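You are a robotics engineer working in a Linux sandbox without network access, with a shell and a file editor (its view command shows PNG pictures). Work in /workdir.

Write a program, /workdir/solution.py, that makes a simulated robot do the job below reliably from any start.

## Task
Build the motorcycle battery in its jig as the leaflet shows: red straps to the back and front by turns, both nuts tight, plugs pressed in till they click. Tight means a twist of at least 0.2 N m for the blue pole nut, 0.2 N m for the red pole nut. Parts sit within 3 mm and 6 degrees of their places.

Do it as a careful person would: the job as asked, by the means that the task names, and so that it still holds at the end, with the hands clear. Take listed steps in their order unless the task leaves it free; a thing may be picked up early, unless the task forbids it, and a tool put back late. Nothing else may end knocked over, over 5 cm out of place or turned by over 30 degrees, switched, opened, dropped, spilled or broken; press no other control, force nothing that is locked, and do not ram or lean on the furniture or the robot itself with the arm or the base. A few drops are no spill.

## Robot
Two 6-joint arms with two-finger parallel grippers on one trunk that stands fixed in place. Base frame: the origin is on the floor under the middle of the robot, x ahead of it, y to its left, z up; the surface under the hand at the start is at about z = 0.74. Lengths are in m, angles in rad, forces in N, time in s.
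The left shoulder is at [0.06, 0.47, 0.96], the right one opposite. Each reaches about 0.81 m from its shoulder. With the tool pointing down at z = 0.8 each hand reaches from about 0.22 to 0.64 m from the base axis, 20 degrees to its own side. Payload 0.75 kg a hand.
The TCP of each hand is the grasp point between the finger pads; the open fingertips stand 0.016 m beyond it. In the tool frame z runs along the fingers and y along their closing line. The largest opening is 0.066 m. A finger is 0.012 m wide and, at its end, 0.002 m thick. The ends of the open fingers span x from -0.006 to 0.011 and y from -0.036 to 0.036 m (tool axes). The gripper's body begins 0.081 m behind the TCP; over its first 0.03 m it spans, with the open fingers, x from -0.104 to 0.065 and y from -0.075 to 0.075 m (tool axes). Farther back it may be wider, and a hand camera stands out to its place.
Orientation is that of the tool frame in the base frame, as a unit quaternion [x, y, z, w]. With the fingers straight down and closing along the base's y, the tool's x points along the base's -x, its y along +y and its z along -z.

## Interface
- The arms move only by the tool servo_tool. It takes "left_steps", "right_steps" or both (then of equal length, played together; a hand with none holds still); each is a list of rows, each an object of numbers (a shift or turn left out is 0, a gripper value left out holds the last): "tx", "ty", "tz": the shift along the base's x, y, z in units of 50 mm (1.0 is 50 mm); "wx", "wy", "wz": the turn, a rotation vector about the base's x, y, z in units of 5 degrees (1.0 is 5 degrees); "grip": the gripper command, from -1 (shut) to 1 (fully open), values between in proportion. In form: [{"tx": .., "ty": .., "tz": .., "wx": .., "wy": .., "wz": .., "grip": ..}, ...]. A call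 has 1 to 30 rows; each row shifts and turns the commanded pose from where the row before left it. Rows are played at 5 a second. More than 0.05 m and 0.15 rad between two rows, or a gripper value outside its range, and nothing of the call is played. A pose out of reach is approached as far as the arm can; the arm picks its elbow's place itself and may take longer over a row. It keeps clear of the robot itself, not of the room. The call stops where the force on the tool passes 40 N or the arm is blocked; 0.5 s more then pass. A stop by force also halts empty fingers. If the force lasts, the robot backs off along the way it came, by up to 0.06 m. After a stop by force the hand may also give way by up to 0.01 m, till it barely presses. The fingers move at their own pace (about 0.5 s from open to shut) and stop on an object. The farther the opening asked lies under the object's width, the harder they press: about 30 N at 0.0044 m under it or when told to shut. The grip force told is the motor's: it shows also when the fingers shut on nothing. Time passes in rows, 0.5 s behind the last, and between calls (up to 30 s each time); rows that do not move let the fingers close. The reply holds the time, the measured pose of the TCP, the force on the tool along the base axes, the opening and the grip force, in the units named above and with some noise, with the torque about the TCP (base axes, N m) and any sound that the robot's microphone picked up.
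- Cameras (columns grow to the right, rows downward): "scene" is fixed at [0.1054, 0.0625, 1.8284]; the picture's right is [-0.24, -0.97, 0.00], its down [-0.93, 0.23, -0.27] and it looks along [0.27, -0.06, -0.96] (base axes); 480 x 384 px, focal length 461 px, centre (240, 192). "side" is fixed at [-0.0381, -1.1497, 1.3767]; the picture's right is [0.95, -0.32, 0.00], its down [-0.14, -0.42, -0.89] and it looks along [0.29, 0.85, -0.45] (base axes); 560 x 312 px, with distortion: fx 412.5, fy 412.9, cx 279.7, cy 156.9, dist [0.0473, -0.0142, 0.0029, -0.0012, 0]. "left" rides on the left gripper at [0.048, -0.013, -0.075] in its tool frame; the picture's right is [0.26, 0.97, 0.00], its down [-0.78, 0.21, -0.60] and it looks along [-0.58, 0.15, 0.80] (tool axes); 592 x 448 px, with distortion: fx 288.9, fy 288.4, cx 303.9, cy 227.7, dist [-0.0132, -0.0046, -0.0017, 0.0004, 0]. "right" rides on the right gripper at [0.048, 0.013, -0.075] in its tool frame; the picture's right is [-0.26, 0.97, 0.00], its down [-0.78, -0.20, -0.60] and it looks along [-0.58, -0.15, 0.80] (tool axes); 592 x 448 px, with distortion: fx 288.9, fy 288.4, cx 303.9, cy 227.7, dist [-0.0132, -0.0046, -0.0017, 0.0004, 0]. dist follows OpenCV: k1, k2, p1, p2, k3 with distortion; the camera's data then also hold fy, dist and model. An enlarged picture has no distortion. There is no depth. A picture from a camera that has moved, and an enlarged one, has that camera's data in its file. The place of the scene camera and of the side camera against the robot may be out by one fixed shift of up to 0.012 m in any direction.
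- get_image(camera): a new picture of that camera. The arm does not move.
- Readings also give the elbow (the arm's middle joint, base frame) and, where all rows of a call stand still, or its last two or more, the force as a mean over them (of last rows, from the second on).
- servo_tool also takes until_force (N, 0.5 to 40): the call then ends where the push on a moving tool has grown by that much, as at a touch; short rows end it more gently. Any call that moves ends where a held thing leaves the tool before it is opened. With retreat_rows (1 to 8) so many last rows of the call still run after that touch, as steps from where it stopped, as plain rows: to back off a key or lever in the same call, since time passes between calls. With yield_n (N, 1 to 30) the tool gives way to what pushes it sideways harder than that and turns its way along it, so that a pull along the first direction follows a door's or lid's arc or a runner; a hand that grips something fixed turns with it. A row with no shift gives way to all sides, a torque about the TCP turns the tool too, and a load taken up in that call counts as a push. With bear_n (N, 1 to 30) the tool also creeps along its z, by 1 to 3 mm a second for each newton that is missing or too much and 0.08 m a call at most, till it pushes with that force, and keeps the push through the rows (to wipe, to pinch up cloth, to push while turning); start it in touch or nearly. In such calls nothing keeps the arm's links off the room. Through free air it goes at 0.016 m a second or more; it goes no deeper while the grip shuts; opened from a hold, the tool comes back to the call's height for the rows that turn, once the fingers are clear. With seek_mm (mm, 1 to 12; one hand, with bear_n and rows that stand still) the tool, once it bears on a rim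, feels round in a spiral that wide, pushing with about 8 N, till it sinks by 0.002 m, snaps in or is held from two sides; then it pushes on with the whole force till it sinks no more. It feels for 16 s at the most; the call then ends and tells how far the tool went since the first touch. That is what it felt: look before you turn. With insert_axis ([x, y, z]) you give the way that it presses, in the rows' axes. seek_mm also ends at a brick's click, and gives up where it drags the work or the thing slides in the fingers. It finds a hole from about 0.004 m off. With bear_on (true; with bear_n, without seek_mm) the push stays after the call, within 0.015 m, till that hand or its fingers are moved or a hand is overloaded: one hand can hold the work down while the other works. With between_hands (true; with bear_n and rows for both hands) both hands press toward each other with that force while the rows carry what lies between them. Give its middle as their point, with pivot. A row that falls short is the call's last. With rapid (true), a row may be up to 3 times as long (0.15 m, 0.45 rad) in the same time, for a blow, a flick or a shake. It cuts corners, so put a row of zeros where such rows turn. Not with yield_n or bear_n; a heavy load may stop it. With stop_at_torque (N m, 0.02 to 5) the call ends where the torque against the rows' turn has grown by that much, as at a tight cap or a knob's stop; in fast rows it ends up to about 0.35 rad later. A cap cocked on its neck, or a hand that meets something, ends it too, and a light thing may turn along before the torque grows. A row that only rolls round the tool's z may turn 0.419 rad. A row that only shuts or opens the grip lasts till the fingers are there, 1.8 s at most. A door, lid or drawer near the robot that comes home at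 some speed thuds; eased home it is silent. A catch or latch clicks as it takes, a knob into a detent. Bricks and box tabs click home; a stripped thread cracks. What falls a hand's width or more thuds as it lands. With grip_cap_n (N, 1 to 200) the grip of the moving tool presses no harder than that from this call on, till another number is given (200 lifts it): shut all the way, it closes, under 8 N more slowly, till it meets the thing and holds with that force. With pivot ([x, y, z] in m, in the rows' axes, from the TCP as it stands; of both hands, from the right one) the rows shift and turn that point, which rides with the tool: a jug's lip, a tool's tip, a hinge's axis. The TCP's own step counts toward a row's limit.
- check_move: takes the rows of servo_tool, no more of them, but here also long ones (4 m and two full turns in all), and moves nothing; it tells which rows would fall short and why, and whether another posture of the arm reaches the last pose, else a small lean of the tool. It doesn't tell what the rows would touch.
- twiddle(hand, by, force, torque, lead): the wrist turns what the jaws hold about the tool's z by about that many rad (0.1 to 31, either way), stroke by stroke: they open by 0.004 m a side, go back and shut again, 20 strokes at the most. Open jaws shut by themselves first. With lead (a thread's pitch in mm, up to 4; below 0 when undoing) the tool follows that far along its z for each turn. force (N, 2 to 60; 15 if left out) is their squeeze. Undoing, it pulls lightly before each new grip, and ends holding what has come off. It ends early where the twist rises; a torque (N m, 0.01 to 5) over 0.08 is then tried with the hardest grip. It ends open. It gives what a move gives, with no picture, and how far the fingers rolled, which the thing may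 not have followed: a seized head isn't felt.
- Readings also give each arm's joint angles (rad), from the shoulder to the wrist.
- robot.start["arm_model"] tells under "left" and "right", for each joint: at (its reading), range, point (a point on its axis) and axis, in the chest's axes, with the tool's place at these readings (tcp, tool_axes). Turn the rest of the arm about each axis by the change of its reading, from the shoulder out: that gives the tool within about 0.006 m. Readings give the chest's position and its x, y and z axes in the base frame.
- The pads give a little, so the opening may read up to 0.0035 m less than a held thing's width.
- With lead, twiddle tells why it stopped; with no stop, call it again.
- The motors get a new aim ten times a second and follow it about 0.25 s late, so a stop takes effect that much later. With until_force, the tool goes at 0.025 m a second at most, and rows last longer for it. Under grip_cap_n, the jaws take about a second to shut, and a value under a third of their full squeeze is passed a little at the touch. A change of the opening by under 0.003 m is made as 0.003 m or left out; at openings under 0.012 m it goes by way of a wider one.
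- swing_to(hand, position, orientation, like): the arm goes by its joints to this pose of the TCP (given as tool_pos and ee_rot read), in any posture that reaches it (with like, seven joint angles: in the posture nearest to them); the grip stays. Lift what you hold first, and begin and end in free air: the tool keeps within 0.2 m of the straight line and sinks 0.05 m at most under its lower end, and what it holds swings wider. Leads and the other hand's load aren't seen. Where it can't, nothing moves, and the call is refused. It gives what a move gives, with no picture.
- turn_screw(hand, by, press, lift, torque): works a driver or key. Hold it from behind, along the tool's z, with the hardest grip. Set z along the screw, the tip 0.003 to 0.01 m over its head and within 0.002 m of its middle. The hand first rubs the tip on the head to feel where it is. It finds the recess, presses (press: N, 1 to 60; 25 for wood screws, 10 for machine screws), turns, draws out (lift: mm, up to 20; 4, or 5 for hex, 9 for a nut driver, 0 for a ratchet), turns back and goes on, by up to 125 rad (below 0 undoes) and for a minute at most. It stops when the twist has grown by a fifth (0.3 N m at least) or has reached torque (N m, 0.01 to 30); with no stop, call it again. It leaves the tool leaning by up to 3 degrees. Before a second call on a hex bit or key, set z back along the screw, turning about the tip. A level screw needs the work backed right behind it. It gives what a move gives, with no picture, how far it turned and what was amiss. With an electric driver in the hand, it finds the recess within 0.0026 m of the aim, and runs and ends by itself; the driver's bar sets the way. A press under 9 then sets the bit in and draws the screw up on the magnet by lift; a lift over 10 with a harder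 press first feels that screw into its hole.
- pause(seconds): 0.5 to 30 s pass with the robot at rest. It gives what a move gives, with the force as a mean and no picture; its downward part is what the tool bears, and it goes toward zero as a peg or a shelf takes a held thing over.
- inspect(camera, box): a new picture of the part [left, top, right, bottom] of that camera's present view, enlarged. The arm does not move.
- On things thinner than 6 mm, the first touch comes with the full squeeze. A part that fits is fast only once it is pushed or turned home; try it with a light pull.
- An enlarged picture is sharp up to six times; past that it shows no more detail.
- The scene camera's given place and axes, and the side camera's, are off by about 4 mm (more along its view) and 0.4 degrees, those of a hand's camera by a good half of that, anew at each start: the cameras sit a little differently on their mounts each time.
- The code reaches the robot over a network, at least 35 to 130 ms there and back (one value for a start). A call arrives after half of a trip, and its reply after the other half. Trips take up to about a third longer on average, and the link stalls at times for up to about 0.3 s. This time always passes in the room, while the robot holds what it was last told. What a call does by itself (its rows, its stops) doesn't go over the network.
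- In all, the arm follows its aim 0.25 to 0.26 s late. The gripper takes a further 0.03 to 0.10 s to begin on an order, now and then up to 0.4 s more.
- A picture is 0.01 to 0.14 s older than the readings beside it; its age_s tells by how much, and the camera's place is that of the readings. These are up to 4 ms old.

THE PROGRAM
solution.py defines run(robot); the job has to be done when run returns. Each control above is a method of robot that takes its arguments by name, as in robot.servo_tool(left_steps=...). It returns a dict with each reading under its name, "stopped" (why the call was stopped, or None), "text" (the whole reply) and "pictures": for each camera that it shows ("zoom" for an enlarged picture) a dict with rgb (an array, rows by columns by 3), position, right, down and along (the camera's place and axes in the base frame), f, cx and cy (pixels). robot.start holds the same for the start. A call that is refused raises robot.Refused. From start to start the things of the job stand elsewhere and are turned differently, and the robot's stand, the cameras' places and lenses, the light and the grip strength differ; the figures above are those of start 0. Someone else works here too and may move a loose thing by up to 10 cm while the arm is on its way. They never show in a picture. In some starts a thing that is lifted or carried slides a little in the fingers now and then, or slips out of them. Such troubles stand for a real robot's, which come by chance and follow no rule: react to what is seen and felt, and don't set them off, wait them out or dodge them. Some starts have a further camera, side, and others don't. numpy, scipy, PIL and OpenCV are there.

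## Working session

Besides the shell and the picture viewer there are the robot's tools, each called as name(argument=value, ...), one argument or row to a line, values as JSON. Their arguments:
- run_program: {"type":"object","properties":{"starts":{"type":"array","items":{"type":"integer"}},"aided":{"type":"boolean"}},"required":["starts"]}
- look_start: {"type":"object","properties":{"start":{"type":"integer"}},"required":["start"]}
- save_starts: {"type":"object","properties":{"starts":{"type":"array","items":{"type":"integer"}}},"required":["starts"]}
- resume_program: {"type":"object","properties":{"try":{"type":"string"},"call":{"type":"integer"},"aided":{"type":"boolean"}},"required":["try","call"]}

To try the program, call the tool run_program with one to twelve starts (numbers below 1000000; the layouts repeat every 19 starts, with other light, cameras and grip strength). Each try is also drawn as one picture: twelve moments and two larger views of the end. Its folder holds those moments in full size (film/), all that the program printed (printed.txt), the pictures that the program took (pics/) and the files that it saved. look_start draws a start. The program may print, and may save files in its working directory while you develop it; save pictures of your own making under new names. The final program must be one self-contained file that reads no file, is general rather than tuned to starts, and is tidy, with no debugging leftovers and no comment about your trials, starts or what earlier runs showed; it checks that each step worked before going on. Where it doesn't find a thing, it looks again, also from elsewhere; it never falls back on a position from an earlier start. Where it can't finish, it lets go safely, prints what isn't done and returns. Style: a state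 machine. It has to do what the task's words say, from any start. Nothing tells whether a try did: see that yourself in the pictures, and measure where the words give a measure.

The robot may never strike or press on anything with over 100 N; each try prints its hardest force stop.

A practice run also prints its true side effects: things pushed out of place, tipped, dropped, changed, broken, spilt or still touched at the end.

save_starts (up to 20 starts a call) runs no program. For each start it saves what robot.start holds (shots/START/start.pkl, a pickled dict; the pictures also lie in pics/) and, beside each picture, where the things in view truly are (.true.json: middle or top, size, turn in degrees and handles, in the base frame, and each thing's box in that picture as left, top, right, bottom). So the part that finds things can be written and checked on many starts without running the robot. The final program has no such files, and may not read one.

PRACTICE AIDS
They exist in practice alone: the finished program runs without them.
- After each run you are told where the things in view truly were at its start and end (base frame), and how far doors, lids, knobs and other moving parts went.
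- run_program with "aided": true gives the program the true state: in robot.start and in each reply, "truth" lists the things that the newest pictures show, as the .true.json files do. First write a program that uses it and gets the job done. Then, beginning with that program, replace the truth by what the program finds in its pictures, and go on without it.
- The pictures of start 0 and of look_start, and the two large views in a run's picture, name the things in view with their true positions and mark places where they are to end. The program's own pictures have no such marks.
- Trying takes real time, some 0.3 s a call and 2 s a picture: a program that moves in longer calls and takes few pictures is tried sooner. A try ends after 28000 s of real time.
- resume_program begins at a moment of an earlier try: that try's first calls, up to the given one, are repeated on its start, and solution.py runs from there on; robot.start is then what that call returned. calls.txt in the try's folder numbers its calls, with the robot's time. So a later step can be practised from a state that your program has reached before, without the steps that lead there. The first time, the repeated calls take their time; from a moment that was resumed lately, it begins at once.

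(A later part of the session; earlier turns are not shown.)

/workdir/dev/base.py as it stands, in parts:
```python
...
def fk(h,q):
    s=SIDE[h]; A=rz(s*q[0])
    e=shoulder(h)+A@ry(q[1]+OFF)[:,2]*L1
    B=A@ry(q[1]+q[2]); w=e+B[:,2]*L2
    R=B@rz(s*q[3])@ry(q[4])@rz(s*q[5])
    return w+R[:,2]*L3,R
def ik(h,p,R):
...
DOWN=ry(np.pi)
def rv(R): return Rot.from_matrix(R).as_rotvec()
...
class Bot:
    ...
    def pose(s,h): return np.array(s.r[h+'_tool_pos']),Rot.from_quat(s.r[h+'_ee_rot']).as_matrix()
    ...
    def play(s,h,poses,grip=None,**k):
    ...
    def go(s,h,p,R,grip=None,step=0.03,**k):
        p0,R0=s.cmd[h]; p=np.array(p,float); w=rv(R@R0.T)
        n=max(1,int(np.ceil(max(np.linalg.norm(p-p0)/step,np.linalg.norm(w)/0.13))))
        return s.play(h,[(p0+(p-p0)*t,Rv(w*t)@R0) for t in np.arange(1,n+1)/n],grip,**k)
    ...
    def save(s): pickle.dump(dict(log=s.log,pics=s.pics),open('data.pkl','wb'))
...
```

View /workdir/pics/m1.png

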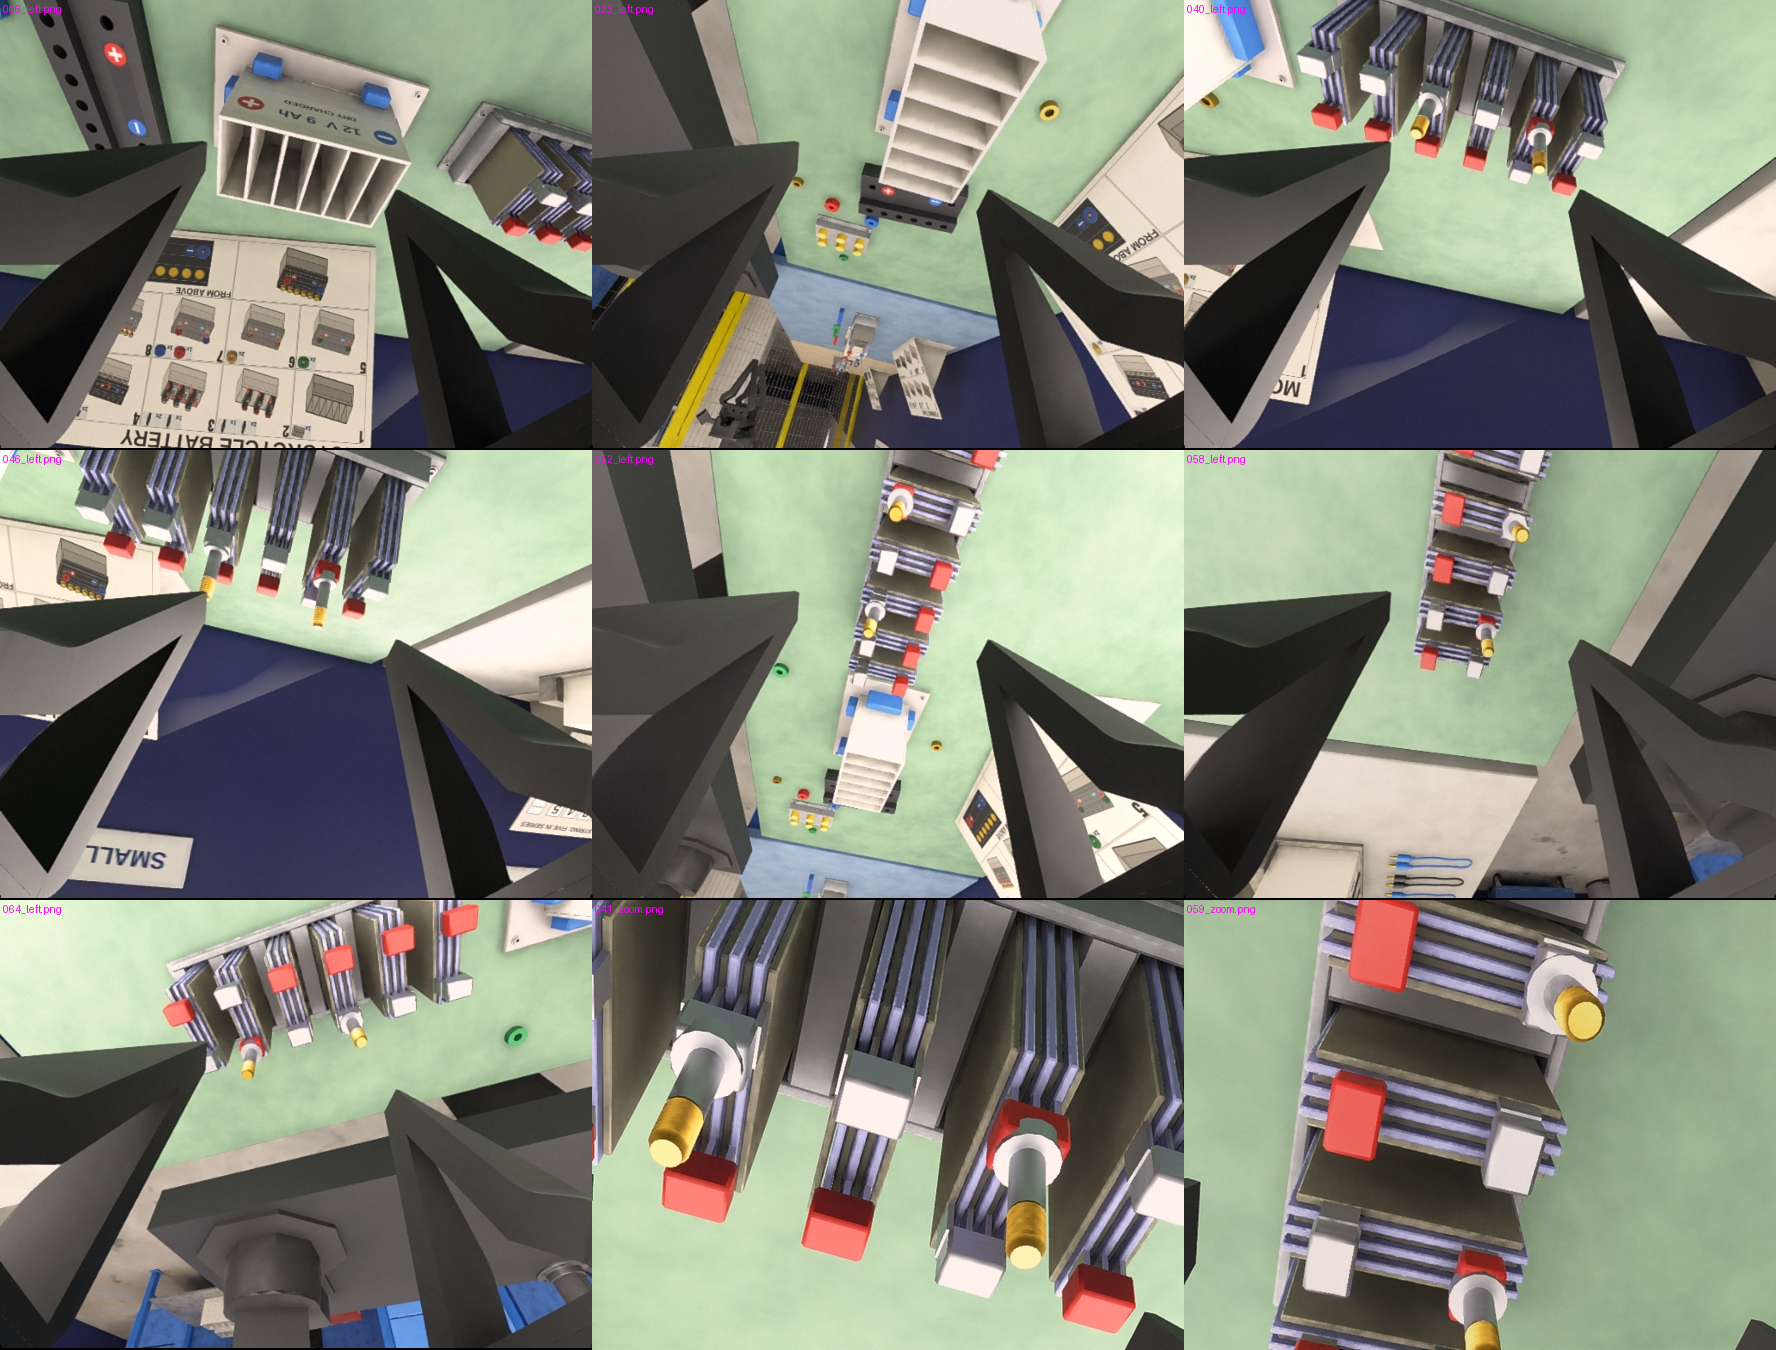

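View /workdir/pics/m2.png

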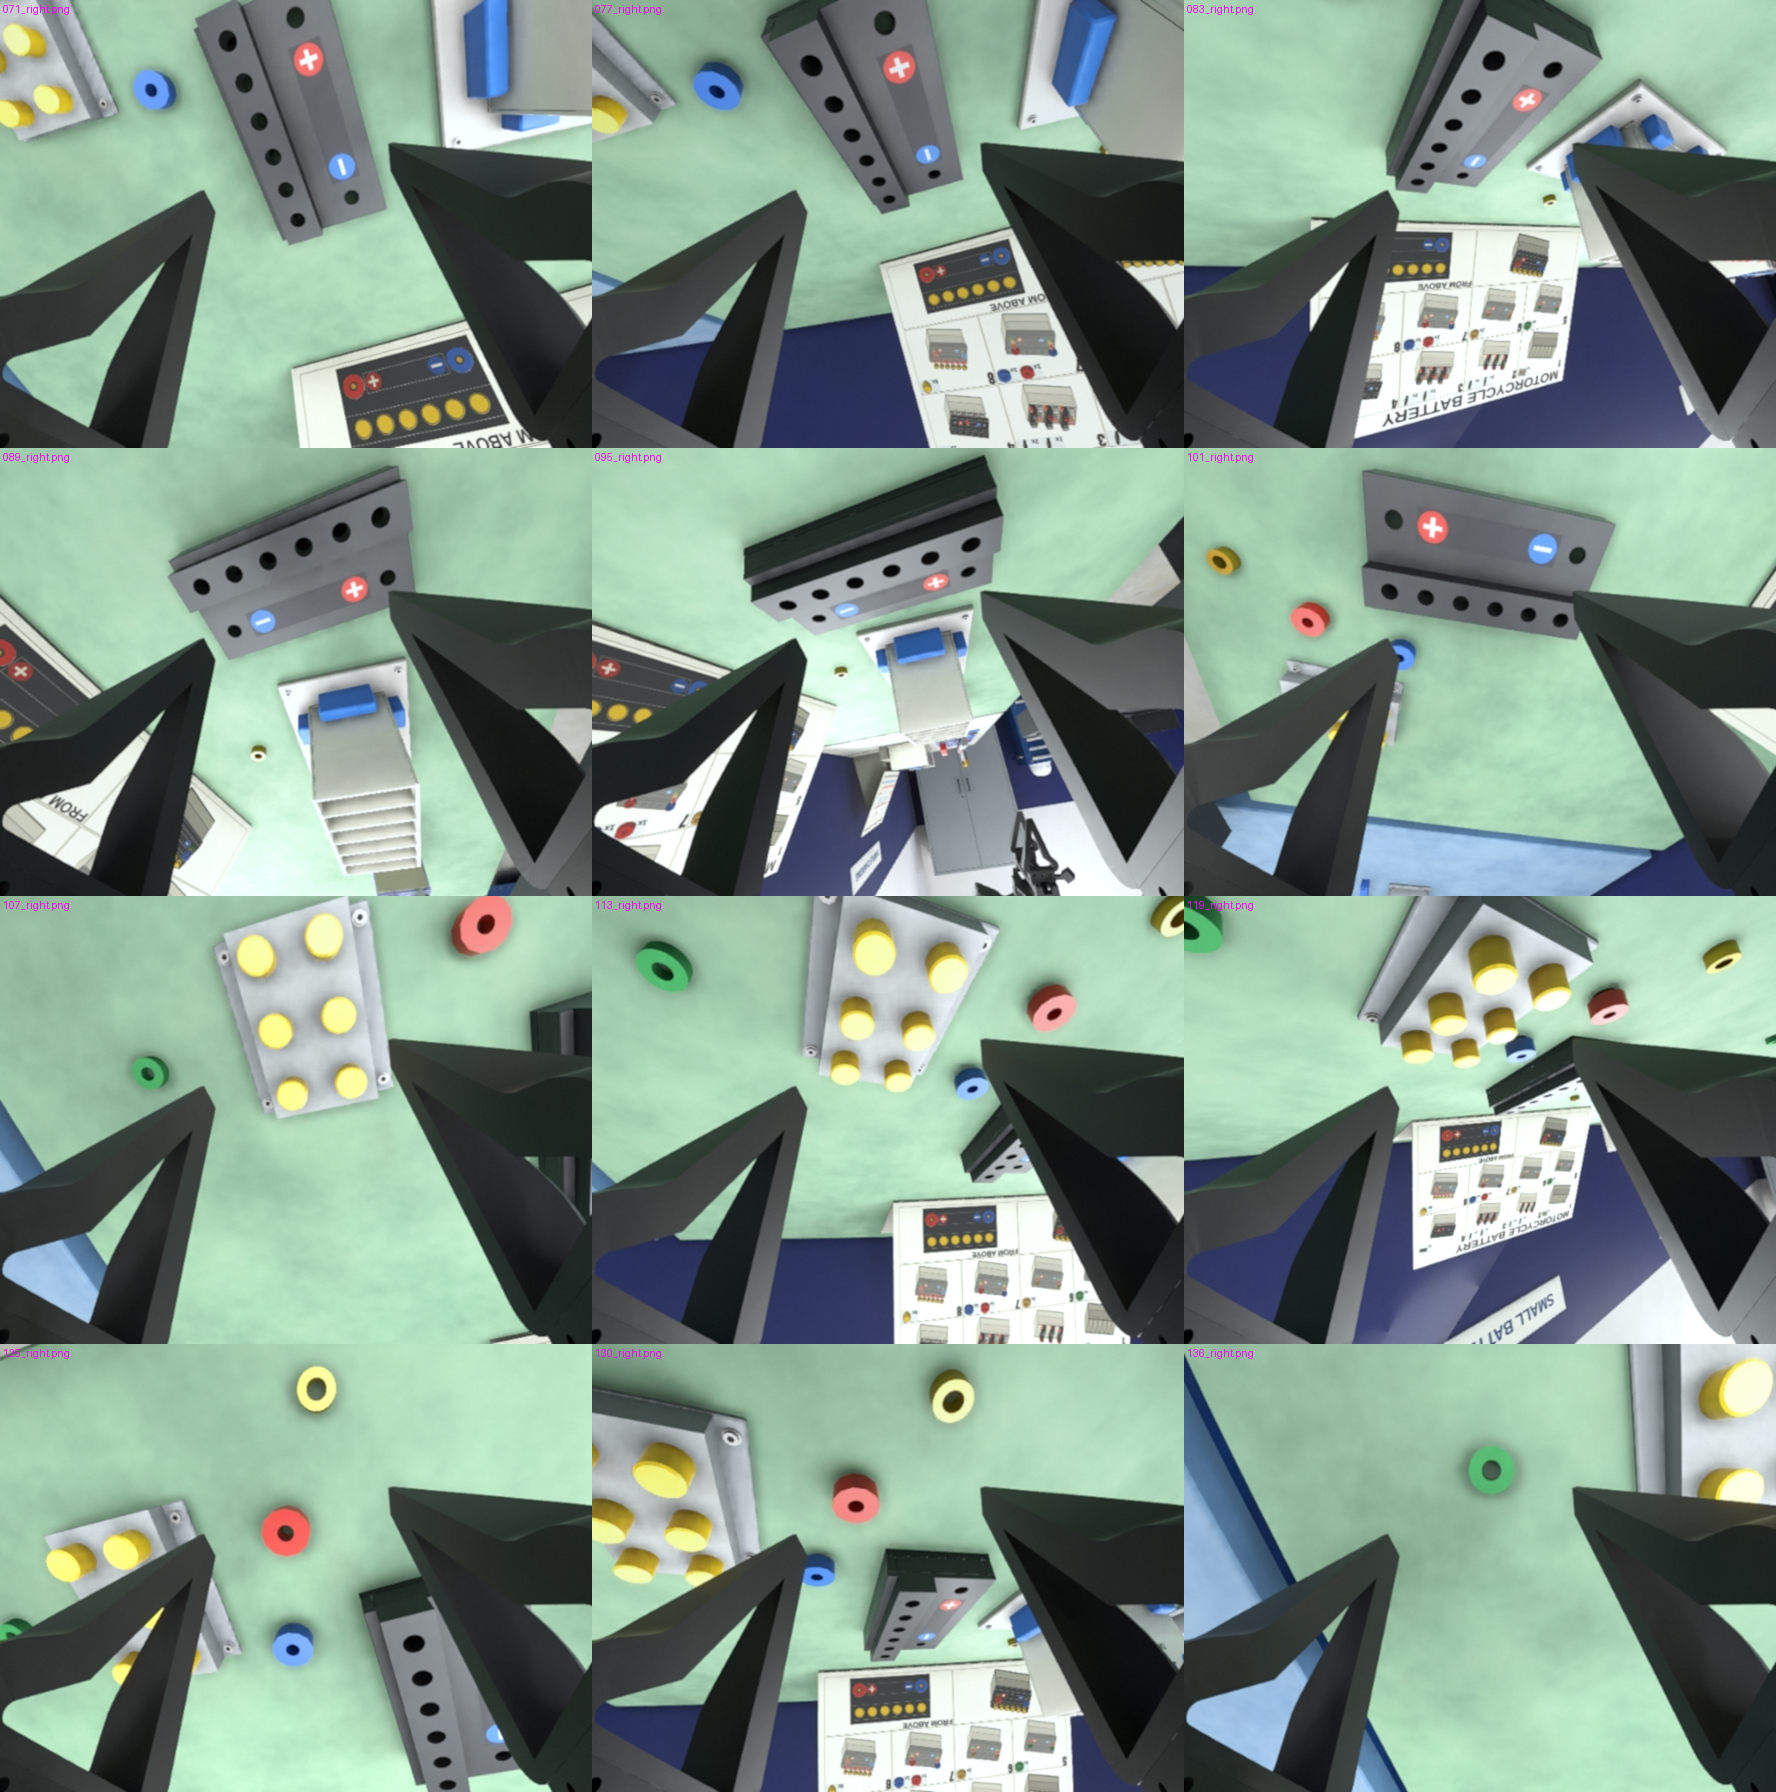

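```bash
cd /workdir; cat dev/e3.py; cat runs/007_start6/printed.txt | cut -c1-170 | head -100
```

```text
def run(robot):
    b=Bot(robot); h='left'
    b.cmd[h]=(b.cmd[h][0]+[0,0,0.0],DOWN)
    b.go(h,[0.40,0.12,0.93],DOWN)
    def show(tag,q0):
        r=b.r; q=ik(h,*b.pose(h)); c=ik(h,*b.cmd[h])
        print(tag,'c',np.round((c-q0)*1000).astype(int),'q',np.round((q-q0)*1000,1),'p',np.round((b.pose(h)[0]-fk(h,q0)[0])*1000,1),r[h+'_contact_force'],r[h+'_torque'])
    q0=ik(h,*b.cmd[h])
    show('0',q0)
    for i in range(2): b.play(h,[b.cmd[h]]); show('z',q0)
    for j,st in((0,.002),(1,.007),(2,.004),(3,.003),(4,.003)):
        for k in (1,2,3,4,3,2,1,0,-1,-2,-3,-4,0):
            q=q0.copy(); q[j]+=k*st; b.play(h,[fk(h,q)]); show('j%d'%j,q0)
    for d in ([0,0,.03],[0,0,0],[0.02,0,0],[0,0,0]):
        b.go(h,fk(h,q0)[0]+d,DOWN); show('m',q0)
        for i in range(2): b.play(h,[b.cmd[h]]); show('z',q0)
    b.save()
0 c [0 0 0 0 0 0] q [-3.6 -3.2  6.2  0.2 19.6 -9.6] p [-2.6  5.1 -0.2] [-1.7, 2.1, -0.1] [0.06, 0.05, 0.04]
z c [0 0 0 0 0 0] q [-3.2  0.   2.6  0.2 20.1 -9.2] p [-2.2  4.4 -0.7] [-1.9, 1.6, -0.1] [0.04, 0.06, -0.01]
z c [0 0 0 0 0 0] q [-3.   0.7  1.1  0.2 20.9 -9.1] p [-2.1  4.2 -0.6] [-2.3, 2.6, 0.4] [0.05, 0.01, 0.0]
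j0 c [2 0 0 0 0 0] q [-2.9  0.9  0.4  0.2 18.5 -6.9] p [-1.7  3.7 -0.5] [-2.8, 1.7, -0.8] [0.01, -0.01, 0.01]
j0 c [4 0 0 0 0 0] q [-1.2  1.2 -0.9  0.2 19.5 -5.2] p [-2.2  3.  -0.3] [-0.5, 2.7, 0.5] [0.07, 0.03, -0.01]
j0 c [6 0 0 0 0 0] q [ 3.2 -0.3  1.2 -2.6 16.1 -2.2] p [-3.2  1.8 -0.2] [-0.5, 1.5, 0.7] [0.02, 0.03, -0.02]
j0 c [8 0 0 0 0 0] q [ 6.5  1.4 -0.5 -2.6 16.1 -2.9] p [-4.1  0.4 -0.5] [-1.7, 1.8, -1.0] [0.0, 0.01, 0.01]
j0 c [6 0 0 0 0 0] q [ 6.5  1.9 -1.3 -2.6 16.5 -2.9] p [-4.   0.3 -0.5] [-1.9, 2.3, -0.8] [0.0, -0.04, 0.03]
j0 c [4 0 0 0 0 0] q [ 6.5  1.8 -1.5 -2.6 16.7 -2.9] p [-4.   0.3 -0.4] [-2.6, 2.5, -0.5] [-0.02, -0.06, 0.05]
j0 c [2 0 0 0 0 0] q [ 6.5  2.3 -2.4 -2.6 17.1 -4.9] p [-3.9  0.2 -0.4] [-1.2, 1.0, 0.1] [0.05, -0.02, 0.03]
j0 c [0 0 0 0 0 0] q [ 4.4  2.  -1.8 -2.6 16.9 -3.1] p [-3.2  1.  -0.4] [-0.6, 1.5, 0.3] [0.0, 0.02, -0.03]
j0 c [-2  0  0  0  0  0] q [ 2.2  2.8 -4.6 -2.7 18.8 -3.3] p [-2.2  1.5 -0. ] [-1.8, 2.4, -0.1] [0.01, -0.05, 0.03]
j0 c [-4  0  0  0  0  0] q [-0.3  3.  -5.  -2.7 18.9 -3.7] p [-1.3  2.3 -0. ] [-2.3, 1.7, 0.5] [-0.02, -0.08, -0.02]
j0 c [-6  0  0  0  0  0] q [-2.8  3.3 -5.1 -2.7 18.8 -4.2] p [-0.4  3.1 -0.1] [-1.8, 1.9, 0.1] [0.03, -0.01, 0.0]
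j0 c [-8  0  0  0  0  0] q [-6.   2.8 -4.  -1.3 16.7 -5.7] p [ 0.6  3.9 -0.2] [-0.8, 2.4, 0.4] [0.01, -0.03, -0.04]
j0 c [0 0 0 0 0 0] q [-6.3  2.7 -4.2 -1.3 17.  -4. ] p [ 0.7  4.  -0.1] [-0.9, 1.1, -0.1] [0.01, 0.03, -0.02]
j1 c [0 7 0 0 0 0] q [-1.   4.2 -3.1 -2.7 15.9 -2.5] p [-1.   2.5 -1.1] [-2.2, 1.9, -0.5] [-0.07, -0.04, 0.0]
j1 c [ 0 14  0  0  0  0] q [-0.5 10.5 -4.1 -4.  17.6 -1.6] p [-1.2  2.7 -3.9] [-0.8, 1.0, 0.4] [0.03, 0.09, -0.01]
j1 c [ 0 21  0  0  0  0] q [-1.  17.9 -4.  -1.  15.8 -0.7] p [-1.4  2.4 -7.5] [-2.2, 1.7, 0.6] [0.01, -0.04, 0.0]
j1 c [ 0 28  0  0  0  0] q [-0.8 19.8 -2.5 -1.  12.4 -0.6] p [-1.3  2.2 -8.9] [-0.9, 0.3, -0.4] [0.05, 0.07, 0.01]
j1 c [ 0 21  0  0  0  0] q [-1.4 20.6 -2.7  0.4 13.2 -1.5] p [-1.4  2.3 -9.2] [-0.2, 0.8, -0.2] [-0.11, -0.04, 0.01]
j1 c [ 0 14  0  0  0  0] q [-0.8 21.5 -4.7  0.5 20.  -0.9] p [-2.2  2.7 -9. ] [-0.8, 1.7, -0.5] [-0.01, -0.08, 0.0]
j1 c [0 7 0 0 0 0] q [-0.4 20.7 -3.5 -0.9 18.2 -0.2] p [-2.1  2.7 -9. ] [-0.4, 1.5, -1.4] [0.01, -0.01, 0.0]
j1 c [0 0 0 0 0 0] q [-0.8 20.3 -3.3 -1.  12.7 -0.6] p [-1.2  2.1 -8.9] [1.6, -1.3, 0.2] [0.06, 0.06, 0.02]
j1 c [ 0 -7  0  0  0  0] q [-0.8 19.7 -2.9 -1.  12.9 -0.6] p [-1.3  2.2 -8.7] [1.1, -0.9, -1.5] [-0.07, -0.09, -0.03]
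j1 c [  0 -14   0   0   0   0] q [-0.4 20.  -5.1 -0.9 20.4  1.8] p [-2.1  2.7 -8.2] [0.0, -0.1, -0.8] [-0.08, -0.04, -0.05]
j1 c [  0 -21   0   0   0   0] q [-0.2  8.7 -6.5 -4.  21.9 -1.4] p [-1.4  2.7 -2.3] [1.8, -1.1, -0.7] [0.07, 0.02, -0.04]
j1 c [  0 -28   0   0   0   0] q [-0.3  7.1 -7.3 -4.1 21.4 -3.5] p [-1.1  2.5 -1.3] [0.4, 0.4, -0.9] [0.02, -0.02, 0.03]
j1 c [0 0 0 0 0 0] q [-0.3  6.3 -7.3 -4.1 16.7 -3.5] p [-0.4  1.8 -0.9] [-1.1, 0.1, -0.3] [-0.07, -0.06, 0.01]
j2 c [0 0 4 0 0 0] q [-1.   5.6 -3.7 -2.7 15.2 -4.5] p [-0.8  2.3 -1.6] [2.5, -2.1, 1.4] [0.04, 0.05, -0.02]
j2 c [0 0 8 0 0 0] q [-0.2  6.6  0.8 -4.1 13.9 -3.3] p [-1.6  2.9 -3.4] [1.7, -0.7, 0.4] [0.09, 0.02, -0.01]
j2 c [ 0  0 12  0  0  0] q [-0.3  6.2  5.  -4.  13.  -3.4] p [-2.2  3.6 -4.4] [0.7, -0.2, 0.1] [-0.09, -0.05, -0.02]
j2 c [ 0  0 16  0  0  0] q [-0.6  5.5  7.5 -2.6 12.5 -4. ] p [-2.7  3.9 -4.8] [1.3, -1.6, 0.2] [0.05, 0.07, -0.01]
j2 c [ 0  0 12  0  0  0] q [-0.1  5.8  9.2 -4.  14.8 -3.3] p [-3.3  4.6 -5.4] [-1.2, 1.0, -0.6] [-0.05, -0.04, 0.0]
j2 c [0 0 8 0 0 0] q [-0.1  5.6  8.8 -3.9 18.2 -3.3] p [-3.7  5.  -5.2] [-1.7, 3.1, -1.2] [-0.08, -0.07, -0.01]
j2 c [0 0 4 0 0 0] q [-0.4  6.8  5.7 -2.5 18.6 -3.9] p [-3.3  4.4 -4.9] [-2.0, 2.4, 0.0] [0.03, 0.03, 0.01]
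j2 c [0 0 0 0 0 0] q [-0.6  6.5 -2.5 -2.6 18.6 -4. ] p [-1.7  2.9 -2.4] [-2.2, 2.5, -1.4] [-0.07, -0.02, 0.04]
j2 c [ 0  0 -4  0  0  0] q [ 0.1  6.7 -3.1 -4.1 17.7 -3. ] p [-1.5  2.6 -2.3] [-1.8, 2.7, 0.0] [0.01, 0.03, 0.02]
j2 c [ 0  0 -8  0  0  0] q [ 0.1  7.  -4.4 -4.1 18.6 -3. ] p [-1.4  2.5 -2.1] [-1.9, 1.5, 0.1] [-0.03, 0.02, 0.03]
j2 c [  0   0 -12   0   0   0] q [ -0.5   6.8 -13.7  -1.3  19.6  -4.2] p [0.  0.7 0.7] [-0.5, 0.6, 0.5] [0.04, 0.06, 0.0]
j2 c [  0   0 -16   0   0   0] q [ -0.5   7.3 -14.5  -1.3  20.   -4.2] p [0.1 0.6 0.7] [-1.8, 1.4, -0.7] [0.03, 0.03, -0.01]
j2 c [0 0 0 0 0 0] q [ -0.3   6.9 -10.1  -2.7  17.4  -3.8] p [-0.2  1.2 -0.4] [1.6, -1.2, 1.2] [0.05, 0.02, -0.01]
j3 c [0 0 0 3 0 0] q [-0.5  6.9 -6.9 -2.7 14.3 -3.9] p [-0.3  1.4 -1.3] [1.4, -1.9, 1.0] [0.06, 0.04, 0.01]
j3 c [0 0 0 6 0 0] q [-0.3  6.7 -6.3 -2.7 13.8 -3.7] p [-0.4  1.4 -1.4] [1.6, -1.7, 0.9] [0.07, 0.03, 0.03]
j3 c [0 0 0 9 0 0] q [-0.9  7.3 -6.9  6.  19.3 -4.2] p [-2.1  1.1 -1.5] [-0.5, 1.9, -1.2] [-0.05, -0.02, 0.01]
j3 c [ 0  0  0 12  0  0] q [-0.9  7.3 -6.9  6.  19.3 -4.2] p [-2.1  1.1 -1.5] [-0.1, 0.0, -0.5] [-0.01, 0.0, -0.02]
j3 c [0 0 0 9 0 0] q [-0.8  7.5 -7.3  6.  19.5 -4. ] p [-2.1  1.  -1.5] [-0.7, 0.6, -0.2] [0.0, -0.02, 0.0]
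j3 c [0 0 0 6 0 0] q [-0.8  7.5 -7.3  6.  19.5 -4. ] p [-2.1  1.  -1.5] [-0.9, 0.5, -0.8] [0.0, -0.05, 0.0]
j3 c [0 0 0 3 0 0] q [-0.3  6.4 -4.8  3.1 15.3 -5. ] p [-1.7  1.1 -1.7] [0.5, -0.9, 0.3] [0.02, 0.07, 0.01]
j3 c [0 0 0 0 0 0] q [-0.5  6.2 -4.4  3.1 15.2 -5.1] p [-1.7  1.2 -1.7] [0.8, -0.3, 1.0] [0.04, 0.07, 0.03]
j3 c [ 0  0  0 -3  0  0] q [-0.5  6.3 -4.2  3.1 14.9 -5.1] p [-1.7  1.2 -1.8] [-0.3, -0.1, 0.3] [-0.01, 0.01, 0.0]
j3 c [ 0  0  0 -6  0  0] q [ 0.2  7.  -5.4 -6.9 19.7 -0.3] p [-1.   2.8 -1.8] [-2.6, 2.2, 0.7] [-0.06, -0.03, -0.02]
j3 c [ 0  0  0 -9  0  0] q [ 0.2  7.  -5.7 -6.9 20.  -0.3] p [-1.   2.8 -1.7] [-1.6, 2.4, 0.3] [-0.02, -0.02, 0.0]
j3 c [  0   0   0 -12   0   0] q [ 0.4  7.2 -6.1 -9.8 20.2 -1.5] p [-0.6  3.1 -1.7] [0.0, 1.1, 0.4] [0.0, 0.06, -0.01]
j3 c [0 0 0 0 0 0] q [ 0.1  6.5 -5.7 -4.1 17.6 -1. ] p [-1.   2.1 -1.5] [0.0, 0.4, 0.5] [0.03, 0.01, 0.0]
j4 c [0 0 0 0 3 0] q [-0.3  5.8 -4.2 -2.7 15.4 -1.8] p [-1.   2.  -1.6] [0.2, 1.1, -0.5] [0.0, -0.1, 0.03]
j4 c [0 0 0 0 6 0] q [-0.3  5.8 -4.2 -2.7 15.4 -1.8] p [-1.   2.  -1.6] [-0.3, 0.9, -1.2] [-0.06, -0.06, 0.0]
j4 c [0 0 0 0 9 0] q [ 0.7  6.7 -5.2 -4.  22.6 -0.5] p [-2.   2.7 -1.7] [-1.4, 1.0, -0.7] [-0.1, -0.01, 0.02]
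j4 c [ 0  0  0  0 12  0] q [ 0.1  7.7 -6.9 -2.5 24.6 -1.4] p [-2.   2.7 -1.7] [-1.0, -0.1, -0.4] [-0.07, -0.04, 0.01]
j4 c [0 0 0 0 9 0] q [ 0.1  7.7 -7.1 -2.5 24.9 -1.4] p [-2.   2.7 -1.6] [-0.7, 0.7, -0.1] [-0.08, -0.03, -0.01]
j4 c [0 0 0 0 6 0] q [ 0.1  6.6 -5.4 -2.5 24.2 -1.4] p [-2.2  2.9 -1.6] [-1.0, 1.5, -1.4] [-0.04, 0.0, -0.02]
j4 c [0 0 0 0 3 0] q [ 0.1  6.6 -5.6 -2.5 24.5 -1.4] p [-2.2  2.9 -1.5] [-1.3, 2.5, -0.8] [-0.06, -0.02, -0.01]
j4 c [0 0 0 0 0 0] q [ 0.1  8.1 -8.2 -2.6 20.  -1.4] p [-1.1  1.8 -1.5] [1.0, -0.7, 0.1] [0.03, 0.05, -0.02]
j4 c [ 0  0  0  0 -3  0] q [ 0.1  8.1 -8.2 -2.6 20.  -1.4] p [-1.1  1.8 -1.5] [0.4, -0.8, 0.3] [0.04, 0.05, -0.01]
j4 c [ 0  0  0  0 -6  0] q [ 0.2  8.3 -8.6 -2.6 20.2 -1.2] p [-1.1  1.7 -1.5] [-1.9, 1.2, -0.2] [0.01, 0.01, 0.02]
j4 c [ 0  0  0  0 -9  0] q [ 0.3  6.3 -5.3 -2.7 10.4 -1.2] p [-0.3  0.9 -1.5] [0.3, 0.5, -0.1] [0.04, 0.05, 0.03]
j4 c [  0   0   0   0 -12   0] q [ 0.3  6.3 -5.3 -2.7 10.4 -1.2] p [-0.3  0.9 -1.5] [0.2, 0.1, 0.1] [0.02, 0.04, 0.0]
j4 c [0 0 0 0 0 0] q [ 0.4  6.2 -2.4 -2.7  7.6 -1. ] p [-0.5  1.  -2.3] [1.8, -2.4, -0.2] [0.06, 0.0, 0.0]
m c [  0 -20 -69   0  89   0] q [ -0.1   6.  -59.4  -2.3  93.   -1.8] p [-2.   2.8 14.7] [-0.2, -0.7, -2.1] [-0.03, -0.09, -0.03]
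z c [  0 -20 -69   0  89   0] q [  0.5   4.7 -58.9  -3.7  92.5  -1. ] p [-2.   2.8 15.2] [0.3, -0.4, -0.6] [-0.04, -0.07, -0.03]
z c [  0 -20 -69   0  89   0] q [  0.7   4.8 -61.2  -3.7  94.6  -0.7] p [-2.   2.6 15.8] [0.2, 0.1, -1.5] [-0.02, -0.06, -0.02]
m c [0 0 0 0 0 0] q [ -0.3   4.9 -10.9  -1.3  15.9  -2.1] p [0.  0.6 0.8] [1.4, -1.5, 0.2] [0.05, 0.1, -0.07]
z c [0 0 0 0 0 0] q [ -0.3   5.1 -10.5  -1.3  15.3  -2.1] p [0.  0.6 0.6] [1.1, -1.1, 0.6] [0.07, 0.05, 0.04]
z c [0 0 0 0 0 0] q [-0.3  4.7 -9.2 -1.3 14.4 -2.1] p [-0.1  0.7  0.4] [0.1, -0.9, 0.8] [0.03, 0.06, -0.02]
m c [-29  52 -88   0  36 -29] q [-28.5  44.6 -71.   -3.   37.6 -25.9] p [17.2  3.5 -1.2] [-3.2, 3.4, -0.7] [-0.06, 0.01, 0.03]
z c [-29  52 -88   0  36 -29] q [-28.6  45.8 -73.7  -3.   39.1 -28.1] p [17.5  3.3 -1. ] [-2.8, 2.0, -0.5] [-0.05, -0.06, -0.01]
z c [-29  52 -88   0  36 -29] q [-28.6  46.3 -74.8  -3.   39.8 -28.1] p [17.6  3.2 -0.9] [-2.6, 2.3, -1.2] [-0.02, -0.08, 0.02]
m c [0 0 0 0 0 0] q [ -0.8  26.3 -14.   -2.5  18.9  -6.3] p [ 0.   1.3 -8.7] [3.9, -3.5, -0.1] [0.03, 0.02, 0.02]
z c [0 0 0 0 0 0] q [ -0.4  25.9 -13.8  -2.5  19.   -5.9] p [-0.2  1.2 -8.6] [2.9, -2.8, -0.9] [-0.02, -0.07, 0.0]
z c [0 0 0 0 0 0] q [ -0.4  25.2 -13.3  -2.5  19.2  -5.9] p [-0.3  1.3 -8.4] [2.7, -2.4, -0.3] [-0.01, -0.03, 0.03]
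```

```bash
cd /workdir/dev; cat > t.py <<'E'
from base import *
D=pickle.load(open('../runs/007_start6/data.pkl','rb'))
h='left'; q0=ik(h,*D['log'][0]['cmd'])
for l in D['log']:
    r=l['r']; q=np.delete(np.array(r[h+'_joint angles']),2); c=ik(h,*l['cmd'])
    print('%.1f'%r['time_s'],np.round((c-q0)*1000).astype(int),np.round((q-q0)*1000).astype(int),np.round((np.array(r[h+'_tool_pos'])-fk(h,q0)[0])*1000,1))
print(D['log'][5]['r']['text'])
E
python3 t.py
```

```text
1.6 [0 0 0 0 0 0] [-4 -1  3  0 20 -9] [-2.6  5.1 -0.2]
2.4 [0 0 0 0 0 0] [-4  2  2  0 20 -9] [-2.2  4.4 -0.7]
3.1 [0 0 0 0 0 0] [-4  2  0  0 20 -9] [-2.1  4.2 -0.6]
3.9 [2 0 0 0 0 0] [-2  2 -2  0 20 -8] [-1.7  3.7 -0.5]
4.6 [4 0 0 0 0 0] [-1  2 -2  0 18 -6] [-2.2  3.  -0.3]
5.4 [6 0 0 0 0 0] [ 3  2 -2 -2 17 -4] [-3.2  1.8 -0.2]
6.2 [8 0 0 0 0 0] [ 6  2 -2 -2 17 -4] [-4.1  0.4 -0.5]
6.9 [6 0 0 0 0 0] [ 6  2 -2 -2 17 -4] [-4.   0.3 -0.5]
7.7 [4 0 0 0 0 0] [ 6  2 -4 -2 18 -4] [-4.   0.3 -0.4]
8.5 [2 0 0 0 0 0] [ 6  2 -4 -2 18 -6] [-3.9  0.2 -0.4]
9.2 [0 0 0 0 0 0] [ 5  2 -4 -2 18 -6] [-3.2  1.  -0.4]
10.0 [-2  0  0  0  0  0] [ 1  4 -5 -2 18 -6] [-2.2  1.5 -0. ]
10.8 [-4  0  0  0  0  0] [-1  4 -5 -2 18 -6] [-1.3  2.3 -0. ]
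11.5 [-6  0  0  0  0  0] [-2  4 -5 -2 18 -6] [-0.4  3.1 -0.1]
12.3 [-8  0  0  0  0  0] [-6  4 -5 -2 18 -6] [ 0.6  3.9 -0.2]
13.1 [0 0 0 0 0 0] [-6  4 -5 -2 18 -4] [ 0.7  4.  -0.1]
13.8 [0 7 0 0 0 0] [-1  6 -5 -2 18 -4] [-1.   2.5 -1.1]
14.6 [ 0 14  0  0  0  0] [-1 13 -5 -2 18 -2] [-1.2  2.7 -3.9]
15.4 [ 0 21  0  0  0  0] [-1 20 -7  0 17 -2] [-1.4  2.4 -7.5]
16.1 [ 0 28  0  0  0  0] [-1 22 -5  0 15 -2] [-1.3  2.2 -8.9]
16.9 [ 0 21  0  0  0  0] [-1 23 -5  0 15 -2] [-1.4  2.3 -9.2]
17.7 [ 0 14  0  0  0  0] [-1 23 -7  0 20 -2] [-2.2  2.7 -9. ]
18.4 [0 7 0 0 0 0] [-1 23 -7  0 20 -2] [-2.1  2.7 -9. ]
19.2 [0 0 0 0 0 0] [-1 23 -7  0 17 -2] [-1.2  2.1 -8.9]
20.0 [ 0 -7  0  0  0  0] [-1 23 -7  0 17 -1] [-1.3  2.2 -8.7]
20.7 [  0 -14   0   0   0   0] [-1 22 -9  0 22 -1] [-2.1  2.7 -8.2]
21.5 [  0 -21   0   0   0   0] [-1  9 -9 -3 22 -4] [-1.4  2.7 -2.3]
22.3 [  0 -28   0   0   0   0] [-1  8 -9 -2 22 -6] [-1.1  2.5 -1.3]
23.0 [0 0 0 0 0 0] [-1  8 -9 -2 17 -6] [-0.4  1.8 -0.9]
23.8 [0 0 4 0 0 0] [-1  8 -7 -2 17 -6] [-0.8  2.3 -1.6]
24.6 [0 0 8 0 0 0] [-1  8  0 -2 13 -6] [-1.6  2.9 -3.4]
25.3 [ 0  0 12  0  0  0] [-1  8  3 -2 13 -6] [-2.2  3.6 -4.4]
26.1 [ 0  0 16  0  0  0] [-1  8  5 -2 13 -6] [-2.7  3.9 -4.8]
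26.9 [ 0  0 12  0  0  0] [-1  8  7 -2 15 -6] [-3.3  4.6 -5.4]
27.6 [0 0 8 0 0 0] [-1  8  7 -2 18 -6] [-3.7  5.  -5.2]
28.4 [0 0 4 0 0 0] [-1  8  5 -2 18 -6] [-3.3  4.4 -4.9]
29.1 [0 0 0 0 0 0] [-1  8 -5 -2 20 -6] [-1.7  2.9 -2.4]
29.9 [ 0  0 -4  0  0  0] [-1  8 -5 -2 18 -6] [-1.5  2.6 -2.3]
30.7 [ 0  0 -8  0  0  0] [-1  8 -5 -2 18 -6] [-1.4  2.5 -2.1]
31.4 [  0   0 -12   0   0   0] [ -1   8 -16  -2  20  -6] [0.  0.7 0.7]
32.2 [  0   0 -16   0   0   0] [ -1   8 -16  -2  20  -6] [0.1 0.6 0.7]
33.0 [0 0 0 0 0 0] [ -1   8 -12  -2  17  -6] [-0.2  1.2 -0.4]
33.7 [0 0 0 3 0 0] [-1  8 -7 -2 13 -6] [-0.3  1.4 -1.3]
34.5 [0 0 0 6 0 0] [-1  8 -7 -2 13 -6] [-0.4  1.4 -1.4]
35.3 [0 0 0 9 0 0] [-1  8 -7  5 18 -4] [-2.1  1.1 -1.5]
36.0 [ 0  0  0 12  0  0] [-1  8 -7  5 18 -4] [-2.1  1.1 -1.5]
36.8 [0 0 0 9 0 0] [-1  8 -7  5 18 -4] [-2.1  1.  -1.5]
37.5 [0 0 0 6 0 0] [-1  8 -7  5 18 -4] [-2.1  1.  -1.5]
38.3 [0 0 0 3 0 0] [-1  8 -7  3 17 -6] [-1.7  1.1 -1.7]
39.1 [0 0 0 0 0 0] [-1  8 -7  2 17 -6] [-1.7  1.2 -1.7]
39.9 [ 0  0  0 -3  0  0] [-1  8 -7  2 17 -6] [-1.7  1.2 -1.8]
40.6 [ 0  0  0 -6  0  0] [-1  8 -7 -5 20 -2] [-1.   2.8 -1.8]
41.4 [ 0  0  0 -9  0  0] [-1  9 -9 -5 20 -2] [-1.   2.8 -1.7]
42.1 [  0   0   0 -12   0   0] [-1  9 -9 -7 20 -2] [-0.6  3.1 -1.7]
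42.9 [0 0 0 0 0 0] [-1  9 -9 -2 18 -2] [-1.   2.1 -1.5]
43.7 [0 0 0 0 3 0] [-1  9 -9 -2 17 -2] [-1.   2.  -1.6]
44.4 [0 0 0 0 6 0] [-1  9 -9 -2 17 -2] [-1.   2.  -1.6]
45.2 [0 0 0 0 9 0] [-1  9 -9 -2 24 -2] [-2.   2.7 -1.7]
46.0 [ 0  0  0  0 12  0] [-1  9 -9 -2 24 -2] [-2.   2.7 -1.7]
46.7 [0 0 0 0 9 0] [-1  9 -9 -2 24 -2] [-2.   2.7 -1.6]
47.5 [0 0 0 0 6 0] [-1  9 -9 -2 25 -2] [-2.2  2.9 -1.6]
48.3 [0 0 0 0 3 0] [-1  9 -9 -2 27 -2] [-2.2  2.9 -1.5]
49.0 [0 0 0 0 0 0] [-1  9 -9 -2 20 -2] [-1.1  1.8 -1.5]
49.8 [ 0  0  0  0 -3  0] [-1  9 -9 -2 20 -2] [-1.1  1.8 -1.5]
50.6 [ 0  0  0  0 -6  0] [-1  9 -9 -2 20 -2] [-1.1  1.7 -1.5]
51.3 [ 0  0  0  0 -9  0] [-1  9 -9 -2 13 -2] [-0.3  0.9 -1.5]
52.1 [  0   0   0   0 -12   0] [-1  9 -9 -2 13 -2] [-0.3  0.9 -1.5]
52.9 [0 0 0 0 0 0] [-1  9 -7 -2 11 -2] [-0.5  1.  -2.3]
53.8 [  0 -20 -69   0  89   0] [ -1   8 -61  -2  95  -2] [-2.   2.8 14.7]
54.6 [  0 -20 -69   0  89   0] [ -1   8 -63  -2  95  -2] [-2.   2.8 15.2]
55.4 [  0 -20 -69   0  89   0] [ -1   6 -63  -2  95  -2] [-2.   2.6 15.8]
56.3 [0 0 0 0 0 0] [ -1   6 -12  -2  17  -2] [0.  0.6 0.8]
57.1 [0 0 0 0 0 0] [ -1   6 -11  -2  15  -2] [0.  0.6 0.6]
57.9 [0 0 0 0 0 0] [ -1   6 -11  -2  15  -2] [-0.1  0.7  0.4]
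58.6 [-29  52 -88   0  36 -29] [-29  46 -74  -2  39 -29] [17.2  3.5 -1.2]
59.4 [-29  52 -88   0  36 -29] [-29  48 -77  -2  41 -29] [17.5  3.3 -1. ]
60.2 [-29  52 -88   0  36 -29] [-29  48 -77  -2  41 -29] [17.6  3.2 -0.9]
60.9 [0 0 0 0 0 0] [ -1  29 -18  -2  20  -8] [ 0.   1.3 -8.7]
61.7 [0 0 0 0 0 0] [ -1  29 -18  -2  20  -8] [-0.2  1.2 -8.6]
62.5 [0 0 0 0 0 0] [ -1  29 -18  -2  20  -8] [-0.3  1.3 -8.4]
time_s: 5.4
left_tool_pos: [0.3968, 0.1218, 0.9298]
left_ee_rot: [0.003, 1.0, 0.007, -0.005]
left_contact_force: [-0.5, 1.5, 0.7]
left_torque: [0.02, 0.03, -0.02]
left_opening: 0.0659
left_gripper_force: 0.0
left_joint angles: [0.803, 0.497, 0.0, 1.295, -0.002, 1.367, 0.796]
left_elbow: [0.196, 0.329, 1.195]
right_tool_pos: [0.3316, -0.1188, 1.0258]
right_ee_rot: [-0.002, 1.0, -0.006, -0.005]
right_contact_force: [1.3, 0.0, 0.3]
right_torque: [-0.06, 0.01, 0.0]
right_opening: 0.0659
right_gripper_force: 0.0
right_joint angles: [0.911, 0.305, 0.0, 1.274, 0.002, 1.578, 0.906]
right_elbow: [0.1498, -0.3541, 1.2281]
left joints allow a turn about the tool's z of: [3.84, -2.269]
chest position: [-0.0002, 0.0001, 0.9601]
chest axes: [[1.0, 0.0, 0.0], [0.0, 1.0, 0.0], [0.0, 0.0, 1.0]]
```

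```bash
cd /workdir/dev; cat > e4.py <<'E'
def run(robot):
    b=Bot(robot); h='left'; rng=np.random.default_rng(1)
    b.cmd[h]=(b.cmd[h][0]+[0,0,0.0],DOWN)
    b.go('right',[0.25,-0.4,1.0],DOWN)
    P=np.array([0.42,0.10,0.94])
    b.go(h,P,DOWN)
    paths={'A':[30,15,0],'B':[30,24,18,12,6,3,0,0,0],'C':[20,20,10,0,0,0,0,0],'D':[0],'E':[0,0,0,0]}
    for name,zs in paths.items():
        out=[]
        for i in range(12):
            d=np.r_[rng.uniform(-.002,.002,2),0]
            b.play(h,[(P+d+[0,0,z/1000],DOWN) for z in zs])
            p,R=b.pose(h); out.append(np.r_[(p-P-d)*1000,rv(R@DOWN.T)*1000,d[:2]*1000])
        out=np.array(out); print(name,'mean',np.round(out[1:,:6].mean(0),1),'sd',np.round(out[1:,:6].std(0),2))
        b.log.append(dict(name=name,out=out))
    b.save()
E
cat base.py e4.py > ../solution.py
```

```text
(no output)
```

run_program(
  starts=[6,0],
)

```text
start 6: the program ran to its end; ended at 98 s after 62 calls; force stops 0; side effects: none; picture: runs/008_start6/film.png
truly, at the start (base frame, m): minus end group middle [0.39, 0.352, 0.816], turned -90.0 degrees; small plate group middle [0.39, 0.46, 0.8], turned -90.0 degrees; small plate group middle [0.39, 0.28, 0.8], turned -90.0 degrees; small plate group middle [0.39, 0.388, 0.8], turned -90.0 degrees; small plate group middle [0.39, 0.316, 0.8], turned -90.0 degrees; plus end group middle [0.39, 0.424, 0.816], turned 90.0 degrees; small battery cover middle [0.477, -0.177, 0.758], turned 100.0 degrees; post seal middle [0.223, -0.28, 0.744], turned 173.0 degrees; terminal bush middle [0.228, -0.122, 0.744], turned 140.0 degrees; post seal middle [0.397, -0.06, 0.744], turned 34.0 degrees; terminal bush middle [0.443, -0.287, 0.744], turned -51.0 degrees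; blue pole nut middle [0.274, -0.066, 0.747], turned -120.0 degrees; red pole nut middle [0.271, -0.141, 0.747], turned -71.0 degrees; filler plug middle [0.294, -0.263, 0.759], turned -90.0 degrees; filler plug middle [0.33, -0.263, 0.759], turned -90.0 degrees; filler plug middle [0.366, -0.263, 0.759], turned -90.0 degrees
truly, at the end (base frame, m): minus end group middle [0.39, 0.352, 0.816], turned -90.0 degrees; small plate group middle [0.39, 0.46, 0.8], turned -90.0 degrees; small plate group middle [0.39, 0.28, 0.8], turned -90.0 degrees; small plate group middle [0.39, 0.388, 0.8], turned -90.0 degrees; small plate group middle [0.39, 0.316, 0.8], turned -90.0 degrees; plus end group middle [0.39, 0.424, 0.816], turned 90.0 degrees; small battery cover middle [0.477, -0.177, 0.758], turned 100.0 degrees; post seal middle [0.223, -0.28, 0.744], turned 173.0 degrees; terminal bush middle [0.228, -0.122, 0.744], turned 140.0 degrees; post seal middle [0.397, -0.06, 0.744], turned 34.0 degrees; terminal bush middle [0.443, -0.287, 0.744], turned -51.0 degrees; blue pole nut middle [0.274, -0.066, 0.747], turned -120.0 degrees; red pole nut middle [0.271, -0.141, 0.747], turned -71.0 degrees; filler plug middle [0.294, -0.263, 0.759], turned -90.0 degrees; filler plug middle [0.33, -0.263, 0.759], turned -90.0 degrees; filler plug middle [0.366, -0.263, 0.759], turned -90.0 degrees
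A mean [-0.4  0.8  0.7 10.4  9.8 -3.1] sd [0.65 0.91 2.42 3.6  3.86 1.31]
B mean [-0.7  0.1 -0.1 11.5  9.1 -4. ] sd [0.77 0.6  2.31 2.97 3.34 1.21]
C mean [-0.4  0.5 -0.2 11.8  9.3 -4.2] sd [0.96 1.15 2.18 4.04 3.65 1.03]
D mean [-1.2  1.2 -1.4 13.1  9.8 -4. ] sd [0.74 1.21 0.51 1.   0.57 0.  ]
E mean [-1.1  1.2 -2.4 15.8 11.8 -4.7] sd [1.16 0.63 1.21 1.8  1.8  0.96]

start 0: the program ran to its end; ended at 100 s after 62 calls; force stops 0; side effects: none; picture: runs/008_start0/film.png
truly, at the start (base frame, m): minus end group middle [0.39, 0.302, 0.816], turned -90.0 degrees; small plate group middle [0.39, 0.41, 0.8], turned -90.0 degrees; small plate group middle [0.39, 0.23, 0.8], turned -90.0 degrees; small plate group middle [0.39, 0.338, 0.8], turned -90.0 degrees; small plate group middle [0.39, 0.266, 0.8], turned -90.0 degrees; plus end group middle [0.39, 0.374, 0.816], turned 90.0 degrees; small battery cover middle [0.424, -0.155, 0.758], turned -174.0 degrees; post seal middle [0.257, 0.112, 0.744], turned -129.0 degrees; terminal bush middle [0.246, -0.205, 0.744], turned 84.0 degrees; post seal middle [0.337, -0.44, 0.744], turned 69.0 degrees; terminal bush middle [0.519, 0.029, 0.744], turned -179.0 degrees; blue pole nut middle [0.377, -0.248, 0.747], turned 30.0 degrees; red pole nut middle [0.306, -0.234, 0.747], turned -73.0 degrees; filler plug middle [0.294, -0.313, 0.759], turned -90.0 degrees; filler plug middle [0.33, -0.313, 0.759], turned -90.0 degrees; filler plug middle [0.366, -0.313, 0.759], turned -90.0 degrees
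truly, at the end (base frame, m): minus end group middle [0.39, 0.302, 0.816], turned -90.0 degrees; small plate group middle [0.39, 0.41, 0.8], turned -90.0 degrees; small plate group middle [0.39, 0.23, 0.8], turned -90.0 degrees; small plate group middle [0.39, 0.338, 0.8], turned -90.0 degrees; small plate group middle [0.39, 0.266, 0.8], turned -90.0 degrees; plus end group middle [0.39, 0.374, 0.816], turned 90.0 degrees; small battery cover middle [0.424, -0.155, 0.758], turned -174.0 degrees; post seal middle [0.257, 0.112, 0.744], turned -129.0 degrees; terminal bush middle [0.246, -0.205, 0.744], turned 84.0 degrees; post seal middle [0.337, -0.44, 0.744], turned 69.0 degrees; terminal bush middle [0.519, 0.029, 0.744], turned -179.0 degrees; blue pole nut middle [0.377, -0.248, 0.747], turned 30.0 degrees; red pole nut middle [0.306, -0.234, 0.747], turned -73.0 degrees; filler plug middle [0.294, -0.313, 0.759], turned -90.0 degrees; filler plug middle [0.33, -0.313, 0.759], turned -90.0 degrees; filler plug middle [0.366, -0.313, 0.759], turned -90.0 degrees
A mean [-0.9  0.9  2.4  8.   8.5 -2. ] sd [0.69 0.77 2.46 2.7  3.53 0.  ]
B mean [-0.5  0.9  1.   8.7 11.3 -2.4] sd [0.93 0.51 2.98 3.11 3.44 0.77]
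C mean [-1.1  0.5  1.1  9.3 12.  -2.2] sd [0.92 1.1  3.13 3.93 4.   0.57]
D mean [-1.   2.1 -0.8 10.  13.1 -3.1] sd [0.71 1.09 0.75 0.   1.   1.  ]
E mean [-1.4  1.4 -1.  10.7 14.5 -2. ] sd [0.77 0.83 0.93 1.76 1.72 0.  ]
```

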